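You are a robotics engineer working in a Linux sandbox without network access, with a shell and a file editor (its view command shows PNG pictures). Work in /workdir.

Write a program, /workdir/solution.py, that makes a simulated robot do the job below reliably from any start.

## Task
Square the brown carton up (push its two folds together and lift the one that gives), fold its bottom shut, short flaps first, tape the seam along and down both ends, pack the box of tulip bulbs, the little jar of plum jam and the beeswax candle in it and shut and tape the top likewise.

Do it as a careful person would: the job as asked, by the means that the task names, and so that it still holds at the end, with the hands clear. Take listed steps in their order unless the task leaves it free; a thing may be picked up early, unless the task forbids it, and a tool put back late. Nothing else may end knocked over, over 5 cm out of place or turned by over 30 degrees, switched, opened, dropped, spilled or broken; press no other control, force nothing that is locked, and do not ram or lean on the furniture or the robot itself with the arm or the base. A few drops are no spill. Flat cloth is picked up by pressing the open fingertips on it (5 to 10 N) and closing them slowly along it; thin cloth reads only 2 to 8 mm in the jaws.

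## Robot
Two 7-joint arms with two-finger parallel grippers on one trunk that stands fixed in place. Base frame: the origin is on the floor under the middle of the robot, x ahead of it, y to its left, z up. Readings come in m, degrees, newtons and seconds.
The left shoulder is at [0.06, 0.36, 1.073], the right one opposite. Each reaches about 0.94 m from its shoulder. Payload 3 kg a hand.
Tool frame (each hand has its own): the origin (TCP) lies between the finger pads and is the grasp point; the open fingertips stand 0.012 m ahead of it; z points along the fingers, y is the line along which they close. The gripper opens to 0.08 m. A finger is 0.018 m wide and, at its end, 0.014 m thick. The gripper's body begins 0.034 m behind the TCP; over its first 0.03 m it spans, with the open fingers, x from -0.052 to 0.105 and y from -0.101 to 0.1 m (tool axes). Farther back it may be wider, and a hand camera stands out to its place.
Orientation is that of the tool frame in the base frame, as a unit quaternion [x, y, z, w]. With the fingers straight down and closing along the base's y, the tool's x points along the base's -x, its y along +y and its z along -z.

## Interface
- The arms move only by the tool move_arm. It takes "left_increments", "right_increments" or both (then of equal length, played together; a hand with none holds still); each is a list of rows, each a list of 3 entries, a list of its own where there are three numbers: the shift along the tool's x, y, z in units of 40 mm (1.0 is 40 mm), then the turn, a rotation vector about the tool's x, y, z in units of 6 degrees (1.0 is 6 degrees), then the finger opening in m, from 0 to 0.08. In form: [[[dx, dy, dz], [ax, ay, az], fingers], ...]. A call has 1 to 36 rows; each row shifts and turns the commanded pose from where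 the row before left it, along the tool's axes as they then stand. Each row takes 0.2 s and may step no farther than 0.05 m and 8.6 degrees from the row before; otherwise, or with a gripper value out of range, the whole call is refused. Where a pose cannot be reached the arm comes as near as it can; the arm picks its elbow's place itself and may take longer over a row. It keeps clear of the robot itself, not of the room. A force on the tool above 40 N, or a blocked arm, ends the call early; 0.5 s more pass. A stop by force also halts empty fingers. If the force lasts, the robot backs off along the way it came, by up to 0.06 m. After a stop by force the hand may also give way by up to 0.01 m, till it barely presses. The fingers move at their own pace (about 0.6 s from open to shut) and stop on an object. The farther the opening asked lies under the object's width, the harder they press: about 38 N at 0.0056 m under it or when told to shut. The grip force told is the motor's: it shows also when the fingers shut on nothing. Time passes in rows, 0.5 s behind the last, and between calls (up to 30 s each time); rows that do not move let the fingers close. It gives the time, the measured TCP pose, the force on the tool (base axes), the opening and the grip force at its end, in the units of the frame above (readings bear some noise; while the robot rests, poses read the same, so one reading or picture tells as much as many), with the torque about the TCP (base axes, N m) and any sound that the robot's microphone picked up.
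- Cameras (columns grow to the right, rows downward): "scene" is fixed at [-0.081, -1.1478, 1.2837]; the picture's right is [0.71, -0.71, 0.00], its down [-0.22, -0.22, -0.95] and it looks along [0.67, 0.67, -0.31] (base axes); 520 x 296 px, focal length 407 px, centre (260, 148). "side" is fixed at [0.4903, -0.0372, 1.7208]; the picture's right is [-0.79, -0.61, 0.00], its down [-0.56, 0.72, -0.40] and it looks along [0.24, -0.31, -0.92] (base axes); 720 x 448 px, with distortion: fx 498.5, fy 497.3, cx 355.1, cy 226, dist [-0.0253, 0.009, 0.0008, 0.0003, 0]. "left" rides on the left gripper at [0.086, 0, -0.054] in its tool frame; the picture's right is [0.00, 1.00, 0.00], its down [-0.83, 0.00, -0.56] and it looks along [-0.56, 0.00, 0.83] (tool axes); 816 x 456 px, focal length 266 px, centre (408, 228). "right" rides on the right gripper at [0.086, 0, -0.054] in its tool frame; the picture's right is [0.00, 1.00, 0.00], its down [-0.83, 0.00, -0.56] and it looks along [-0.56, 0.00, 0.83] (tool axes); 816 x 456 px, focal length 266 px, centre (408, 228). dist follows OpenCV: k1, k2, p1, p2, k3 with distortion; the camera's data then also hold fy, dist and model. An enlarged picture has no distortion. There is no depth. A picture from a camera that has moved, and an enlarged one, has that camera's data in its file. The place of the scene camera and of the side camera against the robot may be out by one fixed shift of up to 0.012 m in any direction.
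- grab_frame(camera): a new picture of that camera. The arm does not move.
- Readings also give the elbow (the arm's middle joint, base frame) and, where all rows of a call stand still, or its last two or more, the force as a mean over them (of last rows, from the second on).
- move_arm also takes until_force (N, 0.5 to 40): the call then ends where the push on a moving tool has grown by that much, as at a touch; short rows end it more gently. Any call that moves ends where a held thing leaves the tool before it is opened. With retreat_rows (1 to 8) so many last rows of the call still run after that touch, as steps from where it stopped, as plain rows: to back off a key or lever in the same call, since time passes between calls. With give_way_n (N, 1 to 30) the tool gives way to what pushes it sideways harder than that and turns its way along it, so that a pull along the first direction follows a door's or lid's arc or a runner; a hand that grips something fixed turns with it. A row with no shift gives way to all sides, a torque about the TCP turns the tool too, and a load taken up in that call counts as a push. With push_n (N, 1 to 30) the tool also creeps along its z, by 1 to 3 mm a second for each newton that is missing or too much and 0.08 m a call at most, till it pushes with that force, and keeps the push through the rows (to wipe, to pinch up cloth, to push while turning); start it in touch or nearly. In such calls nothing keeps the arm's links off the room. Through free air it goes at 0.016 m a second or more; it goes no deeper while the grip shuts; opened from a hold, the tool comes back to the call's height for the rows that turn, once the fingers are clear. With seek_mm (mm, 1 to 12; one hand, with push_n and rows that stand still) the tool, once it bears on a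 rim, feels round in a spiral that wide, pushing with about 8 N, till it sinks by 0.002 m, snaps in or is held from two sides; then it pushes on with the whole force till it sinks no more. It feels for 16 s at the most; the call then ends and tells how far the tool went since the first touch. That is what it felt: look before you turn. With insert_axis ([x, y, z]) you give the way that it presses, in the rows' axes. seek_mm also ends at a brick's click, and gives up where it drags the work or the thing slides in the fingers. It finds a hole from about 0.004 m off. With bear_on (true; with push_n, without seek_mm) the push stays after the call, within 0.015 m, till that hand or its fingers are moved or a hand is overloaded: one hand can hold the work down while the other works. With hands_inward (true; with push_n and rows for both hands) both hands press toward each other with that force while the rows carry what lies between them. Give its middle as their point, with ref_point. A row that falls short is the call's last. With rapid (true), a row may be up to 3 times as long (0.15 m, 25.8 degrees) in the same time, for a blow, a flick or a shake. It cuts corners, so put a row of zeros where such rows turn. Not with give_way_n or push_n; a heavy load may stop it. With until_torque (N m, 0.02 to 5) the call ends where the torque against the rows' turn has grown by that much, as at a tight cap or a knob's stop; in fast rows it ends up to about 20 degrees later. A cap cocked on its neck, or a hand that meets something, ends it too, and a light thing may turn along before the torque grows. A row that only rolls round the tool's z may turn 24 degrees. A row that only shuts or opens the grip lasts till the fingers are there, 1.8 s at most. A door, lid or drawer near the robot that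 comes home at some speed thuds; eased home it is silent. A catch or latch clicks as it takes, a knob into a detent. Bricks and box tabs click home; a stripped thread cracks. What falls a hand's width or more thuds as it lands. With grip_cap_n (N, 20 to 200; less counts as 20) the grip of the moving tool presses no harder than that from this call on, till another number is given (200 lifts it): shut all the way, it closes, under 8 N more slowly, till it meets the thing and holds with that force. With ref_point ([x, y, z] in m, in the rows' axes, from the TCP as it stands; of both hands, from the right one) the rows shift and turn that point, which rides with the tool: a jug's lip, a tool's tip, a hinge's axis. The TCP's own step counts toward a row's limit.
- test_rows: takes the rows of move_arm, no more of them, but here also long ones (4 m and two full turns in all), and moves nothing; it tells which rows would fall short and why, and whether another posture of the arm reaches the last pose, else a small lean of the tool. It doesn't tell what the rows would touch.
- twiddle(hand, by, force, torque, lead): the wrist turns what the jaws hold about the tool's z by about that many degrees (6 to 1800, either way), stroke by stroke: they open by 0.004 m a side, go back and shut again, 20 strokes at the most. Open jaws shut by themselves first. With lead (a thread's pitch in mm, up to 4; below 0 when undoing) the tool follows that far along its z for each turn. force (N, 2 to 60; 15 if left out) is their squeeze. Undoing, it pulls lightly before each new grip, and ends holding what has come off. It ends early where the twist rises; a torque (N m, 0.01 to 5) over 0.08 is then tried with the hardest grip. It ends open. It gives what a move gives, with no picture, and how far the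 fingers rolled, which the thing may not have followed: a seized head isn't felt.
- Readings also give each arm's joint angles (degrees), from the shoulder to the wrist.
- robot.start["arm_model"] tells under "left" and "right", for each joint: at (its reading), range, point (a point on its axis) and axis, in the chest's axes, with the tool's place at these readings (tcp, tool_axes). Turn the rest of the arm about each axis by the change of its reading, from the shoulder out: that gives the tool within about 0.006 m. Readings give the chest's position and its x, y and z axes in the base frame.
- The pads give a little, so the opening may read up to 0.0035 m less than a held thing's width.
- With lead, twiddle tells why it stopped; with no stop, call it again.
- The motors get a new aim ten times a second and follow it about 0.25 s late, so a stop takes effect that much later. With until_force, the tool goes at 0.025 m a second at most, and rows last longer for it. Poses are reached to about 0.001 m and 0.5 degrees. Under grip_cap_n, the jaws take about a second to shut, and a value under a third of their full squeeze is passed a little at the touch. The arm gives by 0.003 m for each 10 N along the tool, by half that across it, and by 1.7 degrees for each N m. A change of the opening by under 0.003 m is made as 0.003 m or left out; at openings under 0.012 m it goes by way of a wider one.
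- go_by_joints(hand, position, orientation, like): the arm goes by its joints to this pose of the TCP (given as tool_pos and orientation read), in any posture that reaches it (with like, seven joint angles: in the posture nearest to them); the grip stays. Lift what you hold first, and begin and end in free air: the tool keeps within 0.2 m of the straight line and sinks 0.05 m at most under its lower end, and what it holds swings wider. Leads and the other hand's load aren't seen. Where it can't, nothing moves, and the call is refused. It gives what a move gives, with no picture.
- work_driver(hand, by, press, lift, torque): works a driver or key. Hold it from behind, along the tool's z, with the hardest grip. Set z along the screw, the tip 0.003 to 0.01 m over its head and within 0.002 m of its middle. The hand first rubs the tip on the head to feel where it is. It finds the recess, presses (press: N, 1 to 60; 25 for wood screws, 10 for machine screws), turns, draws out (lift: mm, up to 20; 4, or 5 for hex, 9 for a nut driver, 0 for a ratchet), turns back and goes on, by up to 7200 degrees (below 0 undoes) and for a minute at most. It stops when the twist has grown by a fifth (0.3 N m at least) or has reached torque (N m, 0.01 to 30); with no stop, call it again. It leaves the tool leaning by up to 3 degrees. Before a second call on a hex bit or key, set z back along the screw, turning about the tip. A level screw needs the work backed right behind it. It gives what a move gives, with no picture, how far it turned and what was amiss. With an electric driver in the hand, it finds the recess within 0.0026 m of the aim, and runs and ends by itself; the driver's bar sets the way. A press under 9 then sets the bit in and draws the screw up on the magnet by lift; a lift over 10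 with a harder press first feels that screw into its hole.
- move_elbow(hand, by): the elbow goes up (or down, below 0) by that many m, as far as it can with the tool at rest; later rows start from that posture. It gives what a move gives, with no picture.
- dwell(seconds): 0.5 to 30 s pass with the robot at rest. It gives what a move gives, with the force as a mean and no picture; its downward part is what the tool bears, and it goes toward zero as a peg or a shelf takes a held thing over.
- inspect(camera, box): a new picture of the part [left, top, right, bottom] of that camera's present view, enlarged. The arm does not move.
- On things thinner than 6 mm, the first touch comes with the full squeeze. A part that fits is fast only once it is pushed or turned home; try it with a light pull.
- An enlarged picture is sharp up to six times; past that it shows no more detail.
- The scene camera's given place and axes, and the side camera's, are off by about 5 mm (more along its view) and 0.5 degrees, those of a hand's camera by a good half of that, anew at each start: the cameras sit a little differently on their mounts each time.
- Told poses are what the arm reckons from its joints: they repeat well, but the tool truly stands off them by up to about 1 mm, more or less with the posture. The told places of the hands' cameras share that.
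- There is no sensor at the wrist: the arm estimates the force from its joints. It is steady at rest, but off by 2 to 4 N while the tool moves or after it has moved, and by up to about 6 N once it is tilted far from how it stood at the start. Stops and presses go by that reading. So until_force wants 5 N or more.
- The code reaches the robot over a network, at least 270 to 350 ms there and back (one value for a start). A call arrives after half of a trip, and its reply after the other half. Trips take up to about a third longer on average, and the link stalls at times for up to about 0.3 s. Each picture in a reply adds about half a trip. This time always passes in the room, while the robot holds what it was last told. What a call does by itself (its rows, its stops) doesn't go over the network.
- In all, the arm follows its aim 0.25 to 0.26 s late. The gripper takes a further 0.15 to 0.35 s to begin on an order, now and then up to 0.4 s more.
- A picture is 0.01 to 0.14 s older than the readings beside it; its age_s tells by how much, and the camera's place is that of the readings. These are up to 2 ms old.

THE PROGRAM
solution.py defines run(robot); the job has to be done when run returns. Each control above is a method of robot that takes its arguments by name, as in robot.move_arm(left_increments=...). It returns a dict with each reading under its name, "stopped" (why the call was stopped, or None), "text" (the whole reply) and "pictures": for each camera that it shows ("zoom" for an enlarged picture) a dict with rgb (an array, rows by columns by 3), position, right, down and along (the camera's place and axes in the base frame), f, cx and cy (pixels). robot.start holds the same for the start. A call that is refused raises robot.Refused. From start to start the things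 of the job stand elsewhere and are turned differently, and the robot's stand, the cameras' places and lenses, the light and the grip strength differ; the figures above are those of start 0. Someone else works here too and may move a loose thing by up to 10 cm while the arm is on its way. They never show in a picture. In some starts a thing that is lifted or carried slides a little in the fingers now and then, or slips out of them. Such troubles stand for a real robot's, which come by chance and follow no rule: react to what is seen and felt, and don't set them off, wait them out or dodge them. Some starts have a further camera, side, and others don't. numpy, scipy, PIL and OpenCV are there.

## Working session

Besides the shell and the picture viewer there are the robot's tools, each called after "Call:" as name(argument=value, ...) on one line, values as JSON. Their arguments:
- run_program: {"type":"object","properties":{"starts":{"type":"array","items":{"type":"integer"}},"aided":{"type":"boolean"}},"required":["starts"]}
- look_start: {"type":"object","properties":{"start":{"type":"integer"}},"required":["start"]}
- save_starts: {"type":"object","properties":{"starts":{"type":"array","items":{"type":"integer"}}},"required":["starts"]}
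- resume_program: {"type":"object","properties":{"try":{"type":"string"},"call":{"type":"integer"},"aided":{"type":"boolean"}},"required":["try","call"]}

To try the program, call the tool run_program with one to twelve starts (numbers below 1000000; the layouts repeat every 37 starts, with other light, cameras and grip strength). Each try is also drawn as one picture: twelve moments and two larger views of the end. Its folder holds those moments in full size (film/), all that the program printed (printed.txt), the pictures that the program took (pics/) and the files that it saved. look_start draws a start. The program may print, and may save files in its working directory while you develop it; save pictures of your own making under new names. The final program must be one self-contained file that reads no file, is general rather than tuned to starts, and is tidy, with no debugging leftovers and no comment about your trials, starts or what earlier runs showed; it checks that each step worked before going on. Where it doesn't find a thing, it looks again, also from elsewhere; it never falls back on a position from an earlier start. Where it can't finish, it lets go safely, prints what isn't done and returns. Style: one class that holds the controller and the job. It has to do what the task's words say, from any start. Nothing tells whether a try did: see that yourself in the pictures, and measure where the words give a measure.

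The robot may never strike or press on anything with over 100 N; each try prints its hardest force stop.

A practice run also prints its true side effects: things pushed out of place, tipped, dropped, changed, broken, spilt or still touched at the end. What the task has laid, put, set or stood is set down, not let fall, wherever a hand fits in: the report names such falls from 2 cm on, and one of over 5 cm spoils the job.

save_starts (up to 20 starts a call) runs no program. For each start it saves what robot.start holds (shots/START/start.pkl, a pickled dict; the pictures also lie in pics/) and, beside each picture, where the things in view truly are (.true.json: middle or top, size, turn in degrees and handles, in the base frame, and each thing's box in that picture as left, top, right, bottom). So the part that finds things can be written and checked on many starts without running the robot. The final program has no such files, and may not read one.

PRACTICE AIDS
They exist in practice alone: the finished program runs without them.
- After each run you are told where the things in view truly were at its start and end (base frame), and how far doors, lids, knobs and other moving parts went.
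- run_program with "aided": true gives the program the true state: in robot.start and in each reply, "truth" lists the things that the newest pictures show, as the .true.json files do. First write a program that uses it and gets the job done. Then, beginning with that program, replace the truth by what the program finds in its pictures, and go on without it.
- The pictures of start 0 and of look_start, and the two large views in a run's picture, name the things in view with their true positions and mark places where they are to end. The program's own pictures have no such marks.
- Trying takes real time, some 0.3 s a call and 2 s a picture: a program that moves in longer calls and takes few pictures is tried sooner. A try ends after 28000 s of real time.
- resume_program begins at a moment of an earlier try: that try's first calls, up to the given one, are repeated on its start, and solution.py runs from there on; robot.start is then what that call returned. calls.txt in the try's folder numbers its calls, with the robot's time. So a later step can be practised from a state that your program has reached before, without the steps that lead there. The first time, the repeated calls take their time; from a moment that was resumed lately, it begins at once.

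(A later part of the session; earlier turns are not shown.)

Call:
run_program(starts=[1,2,4,5,26,7], aided=true)

```text
start 1: the program crashed; ended at 0 s after 0 calls; force stops 0; side effects: none; picture: runs/058_start1/film.png
truly, at the start (base frame, m): brown carton middle [0.708, -0.217, 0.772], turned -102.0 degrees; box of tulip bulbs middle [0.594, -0.022, 0.791], turned 125.0 degrees; brown carton inside top [0.667, -0.208, 0.843], turned -102.0 degrees; little jar of plum jam middle [0.716, -0.522, 0.804], turned -94.0 degrees; beeswax candle middle [0.737, -0.052, 0.797], turned -83.0 degrees; brown carton back bottom flap middle [0.597, -0.336, 0.781], turned to 0.0 degrees (shut 90.0, open 0.0); brown carton right bottom flap middle [0.595, -0.367, 0.774], turned to -0.0 degrees (shut 90.0, open 0.0); brown carton left bottom flap middle [0.636, -0.171, 0.778], turned to 0.0 degrees (shut 90.0, open 0.0); brown carton back wall middle [0.679, -0.353, 0.781], turned to 178.0 degrees (shut 90.0, open 0.0); brown carton front bottom flap middle [0.626, -0.199, 0.772], turned to 0.0 degrees (shut 90.0, open 0.0); brown carton left wall middle [0.714, -0.187, 0.778], turned to 2.0 degrees (shut 90.0, open 0.0); brown carton back top flap middle [0.761, -0.371, 0.781], turned to 0.0 degrees (shut 90.0, open 0.0)
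truly, at the end (base frame, m): brown carton middle [0.708, -0.217, 0.772], turned -102.0 degrees; box of tulip bulbs middle [0.594, -0.022, 0.791], turned 125.0 degrees; brown carton inside top [0.667, -0.208, 0.843], turned -102.0 degrees; little jar of plum jam middle [0.716, -0.522, 0.804], turned -94.0 degrees; beeswax candle middle [0.737, -0.052, 0.797], turned -83.0 degrees; brown carton back bottom flap middle [0.597, -0.336, 0.781], turned to 0.0 degrees (shut 90.0, open 0.0); brown carton right bottom flap middle [0.595, -0.367, 0.774], turned to -0.0 degrees (shut 90.0, open 0.0); brown carton left bottom flap middle [0.636, -0.171, 0.778], turned to 0.0 degrees (shut 90.0, open 0.0); brown carton back wall middle [0.679, -0.353, 0.781], turned to 178.0 degrees (shut 90.0, open 0.0); brown carton front bottom flap middle [0.626, -0.199, 0.772], turned to 0.0 degrees (shut 90.0, open 0.0); brown carton left wall middle [0.714, -0.187, 0.778], turned to 2.0 degrees (shut 90.0, open 0.0); brown carton back top flap middle [0.761, -0.371, 0.781], turned to 0.0 degrees (shut 90.0, open 0.0)
truly, parts that move: brown carton back bottom flap turns from 90 (shut) to 0 (open) degrees: 0 at the start, 0 to 0 on the way, 0 at the end; brown carton right bottom flap turns from 90 (shut) to 0 (open) degrees: -0 at the start, -0 to -0 on the way, -0 at the end; brown carton left bottom flap turns from 90 (shut) to 0 (open) degrees: 0 at the start, 0 to 0 on the way, 0 at the end; brown carton back wall turns from 90 (shut) to 0 (open) degrees: 178 at the start, 178 to 178 on the way, 178 at the end; brown carton front bottom flap turns from 90 (shut) to 0 (open) degrees: 0 at the start, 0 to 0 on the way, 0 at the end; brown carton left wall turns from 90 (shut) to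 0 (open) degrees: 2 at the start, 2 to 2 on the way, 2 at the end; brown carton back top flap turns from 90 (shut) to 0 (open) degrees: 0 at the start, 0 to 0 on the way, 0 at the end
Traceback (most recent call last):
  File "solution.py", line 933, in run
    (Aided if AIDED else Dev)(robot).go()
    ~~~~~~~~~~~~~~~~~~~~~~~~~^^^^^^^
  File "solution.py", line 847, in __init__
    s.f = open("log.txt", "w"); s.pf = open("looks.jsonl", "w"); s.n = 0; s.T = {}; s.tag = ""; s.first = 0; s.t0 = time.time()
                                                                 ^^^
AttributeError: property 'n' of 'Aided' object has no setter

start 2: the program crashed; ended at 0 s after 0 calls; force stops 0; side effects: none; picture: runs/058_start2/film.png
truly, at the start (base frame, m): brown carton middle [0.647, -0.246, 0.772], turned -82.0 degrees; box of tulip bulbs middle [0.613, -0.058, 0.791], turned -90.0 degrees; brown carton inside top [0.605, -0.252, 0.843], turned -82.0 degrees; little jar of plum jam middle [0.656, -0.539, 0.804], turned -124.0 degrees; beeswax candle middle [0.707, -0.074, 0.797], turned -84.0 degrees; brown carton back bottom flap middle [0.583, -0.396, 0.781], turned to 0.0 degrees (shut 90.0, open 0.0); brown carton back wall middle [0.666, -0.385, 0.781], turned to 178.0 degrees (shut 90.0, open 0.0); brown carton front bottom flap middle [0.564, -0.258, 0.772], turned to 0.0 degrees (shut 90.0, open 0.0); brown carton left bottom flap middle [0.563, -0.228, 0.778], turned to 0.0 degrees (shut 90.0, open 0.0); brown carton back top flap middle [0.749, -0.373, 0.781], turned to 0.0 degrees (shut 90.0, open 0.0); brown carton left wall middle [0.643, -0.216, 0.778], turned to 2.0 degrees (shut 90.0, open 0.0); brown carton front top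 flap middle [0.73, -0.234, 0.772], turned to 0.0 degrees (shut 90.0, open 0.0); brown carton left top flap middle [0.722, -0.205, 0.778], turned to 0.0 degrees (shut 90.0, open 0.0)
truly, at the end (base frame, m): brown carton middle [0.647, -0.246, 0.772], turned -82.0 degrees; box of tulip bulbs middle [0.613, -0.058, 0.791], turned -90.0 degrees; brown carton inside top [0.605, -0.252, 0.843], turned -82.0 degrees; little jar of plum jam middle [0.656, -0.539, 0.804], turned -124.0 degrees; beeswax candle middle [0.707, -0.074, 0.797], turned -84.0 degrees; brown carton back bottom flap middle [0.583, -0.396, 0.781], turned to 0.0 degrees (shut 90.0, open 0.0); brown carton back wall middle [0.666, -0.385, 0.781], turned to 178.0 degrees (shut 90.0, open 0.0); brown carton front bottom flap middle [0.564, -0.258, 0.772], turned to 0.0 degrees (shut 90.0, open 0.0); brown carton left bottom flap middle [0.563, -0.228, 0.778], turned to 0.0 degrees (shut 90.0, open 0.0); brown carton back top flap middle [0.749, -0.373, 0.781], turned to 0.0 degrees (shut 90.0, open 0.0); brown carton left wall middle [0.643, -0.216, 0.778], turned to 2.0 degrees (shut 90.0, open 0.0); brown carton front top flap middle [0.73, -0.234, 0.772], turned to 0.0 degrees (shut 90.0, open 0.0); brown carton left top flap middle [0.722, -0.205, 0.778], turned to 0.0 degrees (shut 90.0, open 0.0)
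truly, parts that move: brown carton back bottom flap turns from 90 (shut) to 0 (open) degrees: 0 at the start, 0 to 0 on the way, 0 at the end; brown carton back wall turns from 90 (shut) to 0 (open) degrees: 178 at the start, 178 to 178 on the way, 178 at the end; brown carton front bottom flap turns from 90 (shut) to 0 (open) degrees: 0 at the start, 0 to 0 on the way, 0 at the end; brown carton left bottom flap turns from 90 (shut) to 0 (open) degrees: 0 at the start, 0 to 0 on the way, 0 at the end; brown carton back top flap turns from 90 (shut) to 0 (open) degrees: 0 at the start, 0 to 0 on the way, 0 at the end; brown carton left wall turns from 90 (shut) to 0 (open) degrees: 2 at the start, 2 to 2 on the way, 2 at the end; brown carton front top flap turns from 90 (shut) to 0 (open) degrees: 0 at the start, 0 to 0 on the way, 0 at the end; brown carton left top flap turns from 90 (shut) to 0 (open) degrees: 0 at the start, 0 to 0 on the way, 0 at the end
Traceback (most recent call last):
  File "solution.py", line 933, in run
    (Aided if AIDED else Dev)(robot).go()
    ~~~~~~~~~~~~~~~~~~~~~~~~~^^^^^^^
  File "solution.py", line 847, in __init__
    s.f = open("log.txt", "w"); s.pf = open("looks.jsonl", "w"); s.n = 0; s.T = {}; s.tag = ""; s.first = 0; s.t0 = time.time()
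                                                                 ^^^
AttributeError: property 'n' of 'Aided' object has no setter

start 4: the program crashed; ended at 0 s after 0 calls; force stops 0; side effects: none; picture: runs/058_start4/film.png
truly, at the start (base frame, m): brown carton middle [0.643, -0.214, 0.772], turned -83.0 degrees; box of tulip bulbs middle [0.653, -0.019, 0.791], turned -38.0 degrees; brown carton inside top [0.602, -0.219, 0.843], turned -83.0 degrees; little jar of plum jam middle [0.696, -0.525, 0.804], turned -80.0 degrees; beeswax candle middle [0.76, -0.063, 0.797], turned -85.0 degrees; brown carton back bottom flap middle [0.577, -0.363, 0.781], turned to 0.0 degrees (shut 90.0, open 0.0); brown carton right bottom flap middle [0.584, -0.392, 0.774], turned to -0.0 degrees (shut 90.0, open 0.0); brown carton back wall middle [0.66, -0.353, 0.781], turned to 178.0 degrees (shut 90.0, open 0.0); brown carton front bottom flap middle [0.56, -0.224, 0.772], turned to 0.0 degrees (shut 90.0, open 0.0); brown carton left bottom flap middle [0.56, -0.194, 0.778], turned to 0.0 degrees (shut 90.0, open 0.0); brown carton back top flap middle [0.743, -0.343, 0.781], turned to 0.0 degrees (shut 90.0, open 0.0); brown carton left wall middle [0.64, -0.184, 0.778], turned to 2.0 degrees (shut 90.0, open 0.0); light swift arm middle [0.602, -0.475, 0.679], turned -90.0 degrees; brown carton front top flap middle [0.727, -0.204, 0.772], turned to 0.0 degrees (shut 90.0, open 0.0); arm rest board middle [0.635, -0.475, 0.66], turned 180.0 degrees; brown carton left top flap middle [0.719, -0.175, 0.778], turned to 0.0 degrees (shut 90.0, open 0.0)
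truly, at the end (base frame, m): brown carton middle [0.643, -0.214, 0.772], turned -83.0 degrees; box of tulip bulbs middle [0.653, -0.019, 0.791], turned -38.0 degrees; brown carton inside top [0.602, -0.219, 0.843], turned -83.0 degrees; little jar of plum jam middle [0.696, -0.525, 0.804], turned -80.0 degrees; beeswax candle middle [0.76, -0.063, 0.797], turned -85.0 degrees; brown carton back bottom flap middle [0.577, -0.363, 0.781], turned to 0.0 degrees (shut 90.0, open 0.0); brown carton right bottom flap middle [0.584, -0.392, 0.774], turned to -0.0 degrees (shut 90.0, open 0.0); brown carton back wall middle [0.66, -0.353, 0.781], turned to 178.0 degrees (shut 90.0, open 0.0); brown carton front bottom flap middle [0.56, -0.224, 0.772], turned to 0.0 degrees (shut 90.0, open 0.0); brown carton left bottom flap middle [0.56, -0.194, 0.778], turned to 0.0 degrees (shut 90.0, open 0.0); brown carton back top flap middle [0.743, -0.343, 0.781], turned to 0.0 degrees (shut 90.0, open 0.0); brown carton left wall middle [0.64, -0.184, 0.778], turned to 2.0 degrees (shut 90.0, open 0.0); light swift arm middle [0.602, -0.475, 0.679], turned -90.0 degrees; brown carton front top flap middle [0.727, -0.204, 0.772], turned to 0.0 degrees (shut 90.0, open 0.0); arm rest board middle [0.635, -0.475, 0.66], turned 180.0 degrees; brown carton left top flap middle [0.719, -0.175, 0.778], turned to 0.0 degrees (shut 90.0, open 0.0)
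truly, parts that move: brown carton back bottom flap turns from 90 (shut) to 0 (open) degrees: 0 at the start, 0 to 0 on the way, 0 at the end; brown carton right bottom flap turns from 90 (shut) to 0 (open) degrees: -0 at the start, -0 to -0 on the way, -0 at the end; brown carton back wall turns from 90 (shut) to 0 (open) degrees: 178 at the start, 178 to 178 on the way, 178 at the end; brown carton front bottom flap turns from 90 (shut) to 0 (open) degrees: 0 at the start, 0 to 0 on the way, 0 at the end; brown carton left bottom flap turns from 90 (shut) to 0 (open) degrees: 0 at the start, 0 to 0 on the way, 0 at the end; brown carton back top flap turns from 90 (shut) to 0 (open) degrees: 0 at the start, 0 to 0 on the way, 0 at the end; brown carton left wall turns from 90 (shut) to 0 (open) degrees: 2 at the start, 2 to 2 on the way, 2 at the end; brown carton front top flap turns from 90 (shut) to 0 (open) degrees: 0 at the start, 0 to 0 on the way, 0 at the end
Traceback (most recent call last):
  File "solution.py", line 933, in run
    (Aided if AIDED else Dev)(robot).go()
    ~~~~~~~~~~~~~~~~~~~~~~~~~^^^^^^^
  File "solution.py", line 847, in __init__
    s.f = open("log.txt", "w"); s.pf = open("looks.jsonl", "w"); s.n = 0; s.T = {}; s.tag = ""; s.first = 0; s.t0 = time.time()
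                                                                 ^^^
AttributeError: property 'n' of 'Aided' object has no setter

start 5: the program crashed; ended at 0 s after 0 calls; force stops 0; side effects: none; picture: runs/058_start5/film.png
truly, at the start (base frame, m): brown carton middle [0.691, -0.281, 0.772], turned -98.0 degrees; box of tulip bulbs middle [0.613, -0.105, 0.791], turned -45.0 degrees; brown carton inside top [0.649, -0.275, 0.843], turned -98.0 degrees; little jar of plum jam middle [0.685, -0.587, 0.804], turned -74.0 degrees; beeswax candle middle [0.753, -0.065, 0.797], turned -94.0 degrees; brown carton back bottom flap middle [0.589, -0.408, 0.781], turned to 0.0 degrees (shut 90.0, open 0.0); brown carton front bottom flap middle [0.608, -0.269, 0.772], turned to 0.0 degrees (shut 90.0, open 0.0); brown carton left bottom flap middle [0.616, -0.24, 0.778], turned to 0.0 degrees (shut 90.0, open 0.0); brown carton back wall middle [0.672, -0.419, 0.781], turned to 178.0 degrees (shut 90.0, open 0.0); brown carton left wall middle [0.695, -0.251, 0.778], turned to 2.0 degrees (shut 90.0, open 0.0); brown carton left top flap middle [0.774, -0.262, 0.778], turned to 0.0 degrees (shut 90.0, open 0.0); brown carton front top flap middle [0.774, -0.292, 0.772], turned to 0.0 degrees (shut 90.0, open 0.0); brown carton back top flap middle [0.755, -0.431, 0.781], turned to 0.0 degrees (shut 90.0, open 0.0); checked napkin middle [0.969, 0.016, 0.807], its own corners [[1.05, -0.079, 0.783], [0.895, 0.055, 0.775], [1.008, 0.097, 0.775], [1.03, 0.073, 0.775]], 23% lying open
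truly, at the end (base frame, m): brown carton middle [0.691, -0.281, 0.772], turned -98.0 degrees; box of tulip bulbs middle [0.613, -0.105, 0.791], turned -45.0 degrees; brown carton inside top [0.649, -0.275, 0.843], turned -98.0 degrees; little jar of plum jam middle [0.685, -0.587, 0.804], turned -74.0 degrees; beeswax candle middle [0.753, -0.065, 0.797], turned -94.0 degrees; brown carton back bottom flap middle [0.589, -0.408, 0.781], turned to 0.0 degrees (shut 90.0, open 0.0); brown carton front bottom flap middle [0.608, -0.269, 0.772], turned to 0.0 degrees (shut 90.0, open 0.0); brown carton left bottom flap middle [0.616, -0.24, 0.778], turned to 0.0 degrees (shut 90.0, open 0.0); brown carton back wall middle [0.672, -0.419, 0.781], turned to 178.0 degrees (shut 90.0, open 0.0); brown carton left wall middle [0.695, -0.251, 0.778], turned to 2.0 degrees (shut 90.0, open 0.0); brown carton left top flap middle [0.774, -0.262, 0.778], turned to 0.0 degrees (shut 90.0, open 0.0); brown carton front top flap middle [0.774, -0.292, 0.772], turned to 0.0 degrees (shut 90.0, open 0.0); brown carton back top flap middle [0.755, -0.431, 0.781], turned to 0.0 degrees (shut 90.0, open 0.0); checked napkin middle [0.969, 0.016, 0.807], its own corners [[1.05, -0.079, 0.783], [0.895, 0.055, 0.775], [1.008, 0.097, 0.775], [1.03, 0.073, 0.775]], 23% lying open
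truly, parts that move: brown carton back bottom flap turns from 90 (shut) to 0 (open) degrees: 0 at the start, 0 to 0 on the way, 0 at the end; brown carton front bottom flap turns from 90 (shut) to 0 (open) degrees: 0 at the start, 0 to 0 on the way, 0 at the end; brown carton left bottom flap turns from 90 (shut) to 0 (open) degrees: 0 at the start, 0 to 0 on the way, 0 at the end; brown carton back wall turns from 90 (shut) to 0 (open) degrees: 178 at the start, 178 to 178 on the way, 178 at the end; brown carton left wall turns from 90 (shut) to 0 (open) degrees: 2 at the start, 2 to 2 on the way, 2 at the end; brown carton left top flap turns from 90 (shut) to 0 (open) degrees: 0 at the start, 0 to 0 on the way, 0 at the end; brown carton front top flap turns from 90 (shut) to 0 (open) degrees: 0 at the start, 0 to 0 on the way, 0 at the end; brown carton back top flap turns from 90 (shut) to 0 (open) degrees: 0 at the start, 0 to 0 on the way, 0 at the end
Traceback (most recent call last):
  File "solution.py", line 933, in run
    (Aided if AIDED else Dev)(robot).go()
    ~~~~~~~~~~~~~~~~~~~~~~~~~^^^^^^^
  File "solution.py", line 847, in __init__
    s.f = open("log.txt", "w"); s.pf = open("looks.jsonl", "w"); s.n = 0; s.T = {}; s.tag = ""; s.first = 0; s.t0 = time.time()
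                                                                 ^^^
AttributeError: property 'n' of 'Aided' object has no setter

start 26: the program crashed; ended at 0 s after 0 calls; force stops 0; side effects: none; picture: runs/058_start26/film.png
truly, at the start (base frame, m): brown carton middle [0.64, -0.315, 0.772], turned -2.0 degrees; box of tulip bulbs middle [0.632, -0.01, 0.791], turned 91.0 degrees; brown carton inside top [0.638, -0.357, 0.843], turned -2.0 degrees; little jar of plum jam middle [0.68, -0.536, 0.804], turned -79.0 degrees; beeswax candle middle [0.73, -0.073, 0.797], turned -80.0 degrees; brown carton left bottom flap middle [0.606, -0.394, 0.778], turned to 0.0 degrees (shut 90.0, open 0.0); brown carton front bottom flap middle [0.636, -0.399, 0.772], turned to 0.0 degrees (shut 90.0, open 0.0); brown carton left wall middle [0.609, -0.314, 0.778], turned to 2.0 degrees (shut 90.0, open 0.0); brown carton left top flap middle [0.613, -0.234, 0.778], turned to 0.0 degrees (shut 90.0, open 0.0); brown carton front top flap middle [0.643, -0.232, 0.772], turned to 0.0 degrees (shut 90.0, open 0.0); brown carton back bottom flap middle [0.776, -0.405, 0.781], turned to 0.0 degrees (shut 90.0, open 0.0); brown carton back wall middle [0.779, -0.321, 0.781], turned to 178.0 degrees (shut 90.0, open 0.0); teal tape gun middle [0.744, -0.679, 0.799], turned 6.0 degrees
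truly, at the end (base frame, m): brown carton middle [0.64, -0.315, 0.772], turned -2.0 degrees; box of tulip bulbs middle [0.632, -0.01, 0.791], turned 91.0 degrees; brown carton inside top [0.638, -0.357, 0.843], turned -2.0 degrees; little jar of plum jam middle [0.68, -0.536, 0.804], turned -79.0 degrees; beeswax candle middle [0.73, -0.073, 0.797], turned -80.0 degrees; brown carton left bottom flap middle [0.606, -0.394, 0.778], turned to 0.0 degrees (shut 90.0, open 0.0); brown carton front bottom flap middle [0.636, -0.399, 0.772], turned to 0.0 degrees (shut 90.0, open 0.0); brown carton left wall middle [0.609, -0.314, 0.778], turned to 2.0 degrees (shut 90.0, open 0.0); brown carton left top flap middle [0.613, -0.234, 0.778], turned to 0.0 degrees (shut 90.0, open 0.0); brown carton front top flap middle [0.643, -0.232, 0.772], turned to 0.0 degrees (shut 90.0, open 0.0); brown carton back bottom flap middle [0.776, -0.405, 0.781], turned to 0.0 degrees (shut 90.0, open 0.0); brown carton back wall middle [0.779, -0.321, 0.781], turned to 178.0 degrees (shut 90.0, open 0.0); teal tape gun middle [0.744, -0.679, 0.799], turned 6.0 degrees
truly, parts that move: brown carton left bottom flap turns from 90 (shut) to 0 (open) degrees: 0 at the start, 0 to 0 on the way, 0 at the end; brown carton front bottom flap turns from 90 (shut) to 0 (open) degrees: 0 at the start, 0 to 0 on the way, 0 at the end; brown carton left wall turns from 90 (shut) to 0 (open) degrees: 2 at the start, 2 to 2 on the way, 2 at the end; brown carton left top flap turns from 90 (shut) to 0 (open) degrees: 0 at the start, 0 to 0 on the way, 0 at the end; brown carton front top flap turns from 90 (shut) to 0 (open) degrees: 0 at the start, 0 to 0 on the way, 0 at the end; brown carton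 back bottom flap turns from 90 (shut) to 0 (open) degrees: 0 at the start, 0 to 0 on the way, 0 at the end; brown carton back wall turns from 90 (shut) to 0 (open) degrees: 178 at the start, 178 to 178 on the way, 178 at the end
Traceback (most recent call last):
  File "solution.py", line 933, in run
    (Aided if AIDED else Dev)(robot).go()
    ~~~~~~~~~~~~~~~~~~~~~~~~~^^^^^^^
  File "solution.py", line 847, in __init__
    s.f = open("log.txt", "w"); s.pf = open("looks.jsonl", "w"); s.n = 0; s.T = {}; s.tag = ""; s.first = 0; s.t0 = time.time()
                                                                 ^^^
AttributeError: property 'n' of 'Aided' object has no setter

start 7: the program crashed; ended at 0 s after 0 calls; force stops 0; side effects: none; picture: runs/058_start7/film.png
truly, at the start (base frame, m): box of tulip bulbs middle [0.586, -0.004, 0.791], turned 79.0 degrees; brown carton inside top [0.695, -0.187, 0.843], turned -119.0 degrees; little jar of plum jam middle [0.677, -0.545, 0.804], turned -84.0 degrees; beeswax candle middle [0.746, -0.04, 0.797], turned -92.0 degrees; brown carton right bottom flap middle [0.579, -0.318, 0.774], turned to -0.0 degrees (shut 90.0, open 0.0); brown carton back bottom flap middle [0.59, -0.289, 0.781], turned to 0.0 degrees (shut 90.0, open 0.0); brown carton right wall middle [0.649, -0.357, 0.774], turned to 2.0 degrees (shut 90.0, open 0.0); brown carton back wall middle [0.664, -0.33, 0.781], turned to 178.0 degrees (shut 90.0, open 0.0); brown carton back top flap middle [0.737, -0.371, 0.781], turned to 0.0 degrees (shut 90.0, open 0.0)
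truly, at the end (base frame, m): box of tulip bulbs middle [0.586, -0.004, 0.791], turned 79.0 degrees; brown carton inside top [0.695, -0.187, 0.843], turned -119.0 degrees; little jar of plum jam middle [0.677, -0.545, 0.804], turned -84.0 degrees; beeswax candle middle [0.746, -0.04, 0.797], turned -92.0 degrees; brown carton right bottom flap middle [0.579, -0.318, 0.774], turned to -0.0 degrees (shut 90.0, open 0.0); brown carton back bottom flap middle [0.59, -0.289, 0.781], turned to 0.0 degrees (shut 90.0, open 0.0); brown carton right wall middle [0.649, -0.357, 0.774], turned to 2.0 degrees (shut 90.0, open 0.0); brown carton back wall middle [0.664, -0.33, 0.781], turned to 178.0 degrees (shut 90.0, open 0.0); brown carton back top flap middle [0.737, -0.371, 0.781], turned to 0.0 degrees (shut 90.0, open 0.0)
truly, parts that move: brown carton right bottom flap turns from 90 (shut) to 0 (open) degrees: -0 at the start, -0 to -0 on the way, -0 at the end; brown carton back bottom flap turns from 90 (shut) to 0 (open) degrees: 0 at the start, 0 to 0 on the way, 0 at the end; brown carton right wall turns from 90 (shut) to 0 (open) degrees: 2 at the start, 2 to 2 on the way, 2 at the end; brown carton back wall turns from 90 (shut) to 0 (open) degrees: 178 at the start, 178 to 178 on the way, 178 at the end; brown carton back top flap turns from 90 (shut) to 0 (open) degrees: 0 at the start, 0 to 0 on the way, 0 at the end
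Traceback (most recent call last):
  File "solution.py", line 933, in run
    (Aided if AIDED else Dev)(robot).go()
    ~~~~~~~~~~~~~~~~~~~~~~~~~^^^^^^^
  File "solution.py", line 847, in __init__
    s.f = open("log.txt", "w"); s.pf = open("looks.jsonl", "w"); s.n = 0; s.T = {}; s.tag = ""; s.first = 0; s.t0 = time.time()
                                                                 ^^^
AttributeError: property 'n' of 'Aided' object has no setter
```

```bash
cd /workdir && ./sm 058
```

```text
05:07
== runs/058_start1 
    ~~~~~~~~~~~~~~~~~~~~~~~~~^^^^^^^
  File "solution.py", line 847, in __init__
    s.f = open("log.txt", "w"); s.pf = open("looks.jsonl", "w"); s.n = 0; s.T = {}; s.tag = ""; s.first = 0; s.t0 = time.time()
                                                                 ^^^
AttributeError: property 'n' of 'Aided' object has no setter
== runs/058_start2 
    ~~~~~~~~~~~~~~~~~~~~~~~~~^^^^^^^
  File "solution.py", line 847, in __init__
    s.f = open("log.txt", "w"); s.pf = open("looks.jsonl", "w"); s.n = 0; s.T = {}; s.tag = ""; s.first = 0; s.t0 = time.time()
                                                                 ^^^
AttributeError: property 'n' of 'Aided' object has no setter
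== runs/058_start26 
    ~~~~~~~~~~~~~~~~~~~~~~~~~^^^^^^^
  File "solution.py", line 847, in __init__
    s.f = open("log.txt", "w"); s.pf = open("looks.jsonl", "w"); s.n = 0; s.T = {}; s.tag = ""; s.first = 0; s.t0 = time.time()
                                                                 ^^^
AttributeError: property 'n' of 'Aided' object has no setter
== runs/058_start4 
    ~~~~~~~~~~~~~~~~~~~~~~~~~^^^^^^^
  File "solution.py", line 847, in __init__
    s.f = open("log.txt", "w"); s.pf = open("looks.jsonl", "w"); s.n = 0; s.T = {}; s.tag = ""; s.first = 0; s.t0 = time.time()
                                                                 ^^^
AttributeError: property 'n' of 'Aided' object has no setter
== runs/058_start5 
    ~~~~~~~~~~~~~~~~~~~~~~~~~^^^^^^^
  File "solution.py", line 847, in __init__
    s.f = open("log.txt", "w"); s.pf = open("looks.jsonl", "w"); s.n = 0; s.T = {}; s.tag = ""; s.first = 0; s.t0 = time.time()
                                                                 ^^^
AttributeError: property 'n' of 'Aided' object has no setter
== runs/058_start7 
    ~~~~~~~~~~~~~~~~~~~~~~~~~^^^^^^^
  File "solution.py", line 847, in __init__
    s.f = open("log.txt", "w"); s.pf = open("looks.jsonl", "w"); s.n = 0; s.T = {}; s.tag = ""; s.first = 0; s.t0 = time.time()
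                                                                 ^^^
AttributeError: property 'n' of 'Aided' object has no setter
```

```bash
cd /workdir && ls src runs | tail -40 && wc -l src/* && cat src/a_head.py src/b_motion.py
```

```text
033_start0
034_start0
035_start0
036_start0
037_start0
038_start0
039_start0
040_start0
041_start0
042_start0
043_start0
044_start0
045_start0
046_start0
047_start0
048_start26
048_start3
049_start26
049_start3
050_start3
051_start3
052_start3
053_start3
054_start3
055_start3
056_start3
057_start3
058_start1
058_start2
058_start26
058_start4
058_start5
058_start7

src:
a_head.py
b_motion.py
c_vision.py
d_job.py
z_dev.py
  142 src/a_head.py
  176 src/b_motion.py
   12 src/c_vision.py
  499 src/d_job.py
  100 src/z_dev.py
  929 total
"""Makes up a flat carton, packs it and tapes it shut, with two arms and their hand cameras.

A pose is (position, rotation matrix, finger opening) of a tool in the base frame.
The carton's axes are `a` along its long walls and `n` across them.
"""
import itertools
import re

import cv2
import numpy as np
from scipy.optimize import least_squares
from scipy.spatial.transform import Rotation, Slerp

HANDS = ("left", "right")
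UP = np.array([0.0, 0.0, 1.0])
TABLE = 0.77
OPEN = 0.08
TIP = 0.012                         # the fingertips stand this far ahead of the TCP

# The carton: wall middles from its centre, flap length, card thickness, hinge heights.
HALF_A, HALF_N, FLAP, CARD = 0.1018, 0.0717, 0.071, 0.003
LONG_WALL, SHORT_WALL = 0.2, 0.14
RIM_BOTTOM_UP, RIM_UPRIGHT, SHORT_DROP = 0.167, 0.098, 0.004
FLOOR = 0.0075

# Places where both arms reach well.
FLAT_PLACE, FLAT_YAW = np.array([0.675, -0.19, TABLE]), -90.0
WORK_PLACE, STAND_YAW, TAPE_YAW = np.array([0.648, -0.135, TABLE]), -80.0, -20.0
WORK_EDGE = -0.47                   # loose things wait to the right of this line

TULIPS, JAR, CANDLE, GUN = "box of tulip bulbs", "jar of plum jam", "beeswax candle", "tape gun"
# Half length, half width, corner radius and height of each loose thing.
SHAPES = {TULIPS: (0.045, 0.026, 0.0, 0.042), JAR: (0.027, 0.027, 0.027, 0.068),
          CANDLE: (0.024, 0.024, 0.024, 0.054), GUN: (0.154, 0.063, 0.02, 0.058)}
# The hand is longer than the carton, so it goes in diagonally and tilted. For each good: its
# place along a and n, the hand's heading from a, its roll and pitch, and how deep it grips.
PACKING = {TULIPS: (0.049, 0.005, -61, 17, 22, 0.016), JAR: (-0.056, 0.031, 66, 17, 15, 0.020),
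           CANDLE: (-0.044, -0.030, -67, -17, 14, 0.016)}

HANDLE = 0.024                                  # the width of the gun's handle
GUN_GRIP = np.array([-0.035, -0.017, 0.03])     # on the handle, from the middle of the gun's foot
ROLLER = np.array([-0.175, -0.033, 0.0])        # the roller's axle in the frame of the tool that holds it


def unit(v):
    return np.asarray(v, float) / np.linalg.norm(v)


def turn(axis, degrees):
    return Rotation.from_rotvec(unit(axis) * np.radians(degrees)).as_matrix()


def heading(yaw):
    return np.array([np.cos(np.radians(yaw)), np.sin(np.radians(yaw)), 0.0])


def axes(yaw):
    return heading(yaw), heading(yaw + 90)


def wrap(degrees, period=360):
    return (degrees + period / 2) % period - period / 2


def frame(z, x):
    """The rotation whose z axis is z and whose x axis lies nearest to x."""
    z = unit(z)
    x = unit(x - z * (x @ z))
    return np.column_stack([x, np.cross(z, x), z])


def leaning(toward, lean, camera):
    """Fingers down, the wrist leaning `toward` a side by `lean` degrees, the camera on side `camera`."""
    return frame(-UP * np.cos(np.radians(lean)) - toward * np.sin(np.radians(lean)), camera)


def by_tip(tip, rotation, gap):
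    return tip - rotation[:, 2] * TIP, rotation, gap


def shifted(pose, by):
    return (pose[0] + by, *pose[1:])


def by_hand(left, right):
    """The list of poses of each hand that is given one pose or several."""
    return {hand: [way] if isinstance(way[0], np.ndarray) else list(way)
            for hand, way in zip(HANDS, (left, right)) if way is not None}


def together(*pairs):
    """From pairs of poses (left, right), the way of each hand; None for a hand without poses."""
    return [None if way[0] is None else way for way in zip(*pairs)]


def apart(left, right):
    """The two poses drawn apart till both hands have room to turn, or None where they have it."""
    lack = 0.25 - (left[0][1] - right[0][1])
    return (shifted(left, heading(90) * lack / 2), shifted(right, heading(-90) * lack / 2)) if lack > 0.03 else None


def spaced(first, last, step=10):
    return np.linspace(first, last, int(np.ceil(abs(last - first) / step)) + 1)


def angle_between(first, second):
    return np.degrees(Rotation.from_matrix(first.T @ second).magnitude())


def block_distance(points, middle, yaw, shape):
    """How far the points lie outside an upright block with rounded corners."""
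    half_a, half_n, radius, height = shape
    local = np.abs((points - middle) @ np.column_stack(axes(yaw))) - [half_a - radius, half_n - radius]
    sideways = np.linalg.norm(np.maximum(local, 0), axis=-1) + np.minimum(local.max(-1), 0) - radius
    return np.maximum(sideways, points[..., 2] - TABLE - height)


def hand_underside(gap):
    """Points of the hand that could meet something below it, in the tool frame."""
    fingers = [(x, s * (gap / 2 + y), z) for x in (-0.009, 0.009) for s in (-1, 1)
               for y, z in ((0, TIP), (0.014, TIP), (0.025, -0.021))]
    body = [(x, y, -0.034) for x in (-0.02, 0.02) for y in np.linspace(-0.102, 0.102, 9)]
    fittings = [(x, y, -0.043) for x in (-0.052, 0.075, 0.103) for y in (-0.02, 0.02)]
    return np.array(fingers + body + fittings)


class CartonPacker:
    """The controller and the job. A step that fails raises RuntimeError."""

    def __init__(self, robot):
        self.robot = robot
        self.state = robot.start
        self.arms = {hand: self.arm_model(hand) for hand in HANDS}
        self.aim = {hand: (*self.pose(hand), OPEN) for hand in HANDS}
        self.held = None                # what the right hand holds
        self.heard = ""
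        self.things = {}                # name: (middle of its foot, yaw)
        self.middle = self.yaw = None   # the carton's foot
        self.wall = 2.0                 # the angle between its walls
        self.rim = None                 # height of the upper long flaps' hinges
        self.flaps = {}                 # the upper flaps' angles by outward direction; inward is positive
        self.mount = {hand: np.zeros(6) for hand in HANDS}

    # ---------------------------------------------------------------- arms

    def arm_model(self, hand):
        model, chest = self.state["arm_model"][hand], np.array(self.state["chest position"])
        return {"at": np.radians(model["at"]), "range": np.radians(model["range"]).T,
                "point": np.array(model["point"]) + chest, "axis": np.array([unit(x) for x in model["axis"]]),
                "tcp": np.array(model["tcp"]) + chest,
                "tool": Rotation.from_matrix(np.array(model["tool_axes"]).T).as_matrix()}

    def pose(self, hand):
        return (np.array(self.state[hand + "_tool_pos"], float),
                Rotation.from_quat(self.state[hand + "_orientation"]).as_matrix())

    def force(self, hand):
        return np.array(self.state[hand + "_wrist_force"], float)

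    def gap(self, hand):
        return self.state[hand + "_finger_gap"]

    def joints(self, hand):
        return np.radians(self.state[hand + "_joint angles"])

    def forward(self, hand, joints):
        """The tool's position and rotation at these joint angles, and the Jacobian."""
        arm = self.arms[hand]
        turns = Rotation.from_rotvec(arm["axis"] * (joints - arm["at"])[:, None]).as_matrix()
        rotation, shift = np.eye(3), np.zeros(3)
        points, directions = np.zeros((7, 3)), np.zeros((7, 3))
        for i in range(7):
            points[i], directions[i] = rotation @ arm["point"][i] + shift, rotation @ arm["axis"][i]
            shift = shift + rotation @ (arm["point"][i] - turns[i] @ arm["point"][i])
            rotation = rotation @ turns[i]
        tcp = rotation @ arm["tcp"] + shift
        return tcp, rotation @ arm["tool"], np.vstack([np.cross(directions, tcp - points).T, 0.3 * directions.T])

    def solve(self, hand, pose, joints, rounds=40):
        """Joint angles for the pose, away from the joints' ends, and how strained they are."""
        low, high = self.arms[hand]["range"]
        for left in range(rounds, 0, -1):
            position, rotation, jacobian = self.forward(hand, joints)
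            error = np.r_[pose[0] - position, 0.3 * Rotation.from_matrix(pose[1] @ rotation.T).as_rotvec()]
            inverse = jacobian.T @ np.linalg.inv(jacobian @ jacobian.T + 2e-4 * np.eye(6))
            change = inverse @ error
            if left > 8:
                pull = -0.6 * ((2 * joints - low - high) / (high - low)) ** 5
                pull[2] -= 0.08 * joints[2]
                change += pull - inverse @ (jacobian @ pull)
            joints = np.clip(joints + change * min(1, 0.3 / (np.abs(change).max() + 1e-9)), low, high)
        strain = np.sum(((2 * joints - low - high) / (high - low)) ** 6) + 0.1 * abs(joints[2]) + 0.3 * (joints[5] < 0)
        return joints, strain + 1000 * np.linalg.norm(error)

    def posture(self, hand, pose, then=(), forearm=(0, 80, -80)):
        """The least strained posture for the pose, from which the poses `then` can be followed."""
        reach = pose[0] - self.arms[hand]["point"][0]
        swing = np.degrees(np.arctan2(reach[1], reach[0])) * self.arms[hand]["axis"][0, 2]
        options = []
        for twist, roll in itertools.product(forearm, (-45, 60, -150)):
            first, strain = self.solve(hand, pose, np.radians([swing, 30, 0, 100, twist, 60, roll]))
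            joints = first
            for later in then if strain < 3 else ():
                joints, later_strain = self.solve(hand, later, joints, 20)
                strain = max(strain, later_strain)
            options.append((strain, first))
        return min(options, key=lambda option: option[0])

    @staticmethod
    def rows_between(start, end, step, spin):
        return max(np.linalg.norm(end[0] - start[0]) / step, angle_between(start[1], end[1]) / spin)

    def move(self, left=None, right=None, step=0.04, spin=8.0, settle=0, slack=0.004, **options):
        """Straight moves through a pose or a list of poses for each hand, the hands in step.

        A row goes `step` m and `spin` degrees at most, and a stretched arm may fall short by `slack`.
        Returns whether it ended at an asked-for touch.
        """
        given = by_hand(left, right)
        length = max(map(len, given.values()))
        ways = {hand: [self.aim[hand]] + way + way[-1:] * (length - len(way)) for hand, way in given.items()}
        path = {hand: [] for hand in ways}
        for i in range(length):
            count = max(1, int(np.ceil(max(self.rows_between(*way[i:i + 2], step, spin) for way in ways.values()) - 1e-6)))
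            for hand, way in ways.items():
                (start, rotation, _), (end, final, gap) = way[i:i + 2]
                twist = Rotation.from_matrix(rotation.T @ final).as_rotvec()
                path[hand] += [(start + (end - start) * part, rotation @ Rotation.from_rotvec(twist * part).as_matrix(), gap)
                               for part in np.arange(1, count + 1) / count]
        return self.play({hand: poses + poses[-1:] * settle for hand, poses in path.items()}, slack, options)

    def play(self, path, slack, options):
        total = len(next(iter(path.values())))
        for first in range(0, total, 36):
            rows = {}
            for hand, poses in path.items():
                rows[hand + "_increments"] = [
                    [(before[1].T @ (after[0] - before[0]) / 0.04).tolist(),
                     (np.degrees(Rotation.from_matrix(before[1].T @ after[1]).as_rotvec()) / 6).tolist(), float(after[2])]
                    for before, after in zip([self.aim[hand]] + poses[first:first + 35], poses[first:first + 36])]
            self.state = self.robot.move_arm(**rows, **options)
            text, stop = self.state["text"], self.state["stopped"]
            self.heard += " ".join(re.findall(r"heard: .*", text))
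            self.aim.update({hand: poses[first:first + 36][-1] for hand, poses in path.items()})
            if stop:
                self.take_stock(HANDS)
                if "as was asked" in stop:
                    return True
                if "left the tool" in stop and self.held is None:
                    done = first + int(re.search(r"row (\d+)", stop).group(1)) - 1
                    return self.move(**{hand: poses[min(done, total - 1):] for hand, poses in path.items()}, **options)
                raise RuntimeError(stop)
            if "out of reach" in text:
                short = max(np.linalg.norm(self.pose(hand)[0] - self.aim[hand][0]) for hand in path)
                self.take_stock([hand for hand in path if hand + " hand out of reach" in text])
                if short > slack:
                    raise RuntimeError("a pose was out of reach")
        return False

    def take_stock(self, hands):
        """Counts further moves from where the hands really are."""
        self.aim.update({hand: (*self.pose(hand), self.aim[hand][2]) for hand in hands})

    def hover(self, left=None, right=None, step=0.03, **options):
        """A move that ends at rest in free air."""
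        self.move(left, right, step, settle=1, **options)
        self.take_stock(by_hand(left, right))

    def travel(self, left=None, right=None, pace=1.0):
        """A move through free air; two hands keep far enough apart to turn.

        Of a list of poses it goes to the first, in a posture that suits the others as well.
        """
        ways = by_hand(left, right)
        start = len(ways) == 2 and apart(self.aim["left"], self.aim["right"])
        end = len(ways) == 2 and apart(ways["left"][0], ways["right"][0])
        if start:
            self.move(*start, slack=0.05)
        if end:
            self.swing({hand: [pose] + ways[hand] for hand, pose in zip(HANDS, end)}, pace)
            self.hover(ways["left"][0], ways["right"][0], slack=0.03)
        else:
            self.swing(ways, pace)

    def swing(self, ways, pace):
        """Goes along the joints, so that the wrists wind the right way round."""
        parts, curves, count = np.linspace(0, 1, 25), {}, 2
        for hand, (goal, *then) in ways.items():
            start, end = self.joints(hand), self.posture(hand, goal, then)[1]
            positions, rotations, _ = map(np.array, zip(*[self.forward(hand, start + (end - start) * part) for part in parts]))
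            for pose, index, share in ((self.aim[hand], 0, 1 - parts), (goal, -1, parts)):
                positions += np.outer(share, pose[0] - positions[index])
                twist = Rotation.from_matrix(pose[1] @ rotations[index].T).as_rotvec()
                rotations = Rotation.from_rotvec(np.outer(share, twist)).as_matrix() @ rotations
            positions[:, 2] = np.maximum(positions[:, 2], np.linspace(positions[0, 2], positions[-1, 2], 25))
            poses = list(zip(positions, rotations))
            rows = max(self.rows_between(*pair, 0.05 * pace, 8.5 * pace) for pair in zip(poses, poses[1:]))
            count = max(count, int(np.ceil(25 * rows)))
            curves[hand] = positions, Slerp(parts, Rotation.from_matrix(rotations)), goal[2]
        times = np.linspace(0, 1, count + 1)[1:]
        self.hover(step=0.05, spin=8.59, slack=0.03, **{
            hand: [(np.array([np.interp(t, parts, column) for column in positions.T]), slerp(t).as_matrix(), gap) for t in times]
            for hand, (positions, slerp, gap) in curves.items()})

    def grip(self, hand, gap, **options):
        self.move(**{hand: (*self.aim[hand][:2], gap)}, **options)

    def rise(self, height, hands=HANDS):
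        """Lifts the hands straight up till their TCPs are at least this high over the table."""
        lifts = {hand: TABLE + height - self.aim[hand][0][2] for hand in hands}
        ways = {hand: shifted(self.aim[hand], UP * lift) for hand, lift in lifts.items() if lift > 0.005}
        if ways:
            self.move(**ways, slack=0.1)

    @staticmethod
    def rest_pose(hand):
        position = {"left": [0.45, 0.30, TABLE + 0.33], "right": [0.53, -0.48, TABLE + 0.33]}[hand]
        return np.array(position), frame(-UP, heading(180)), OPEN
```

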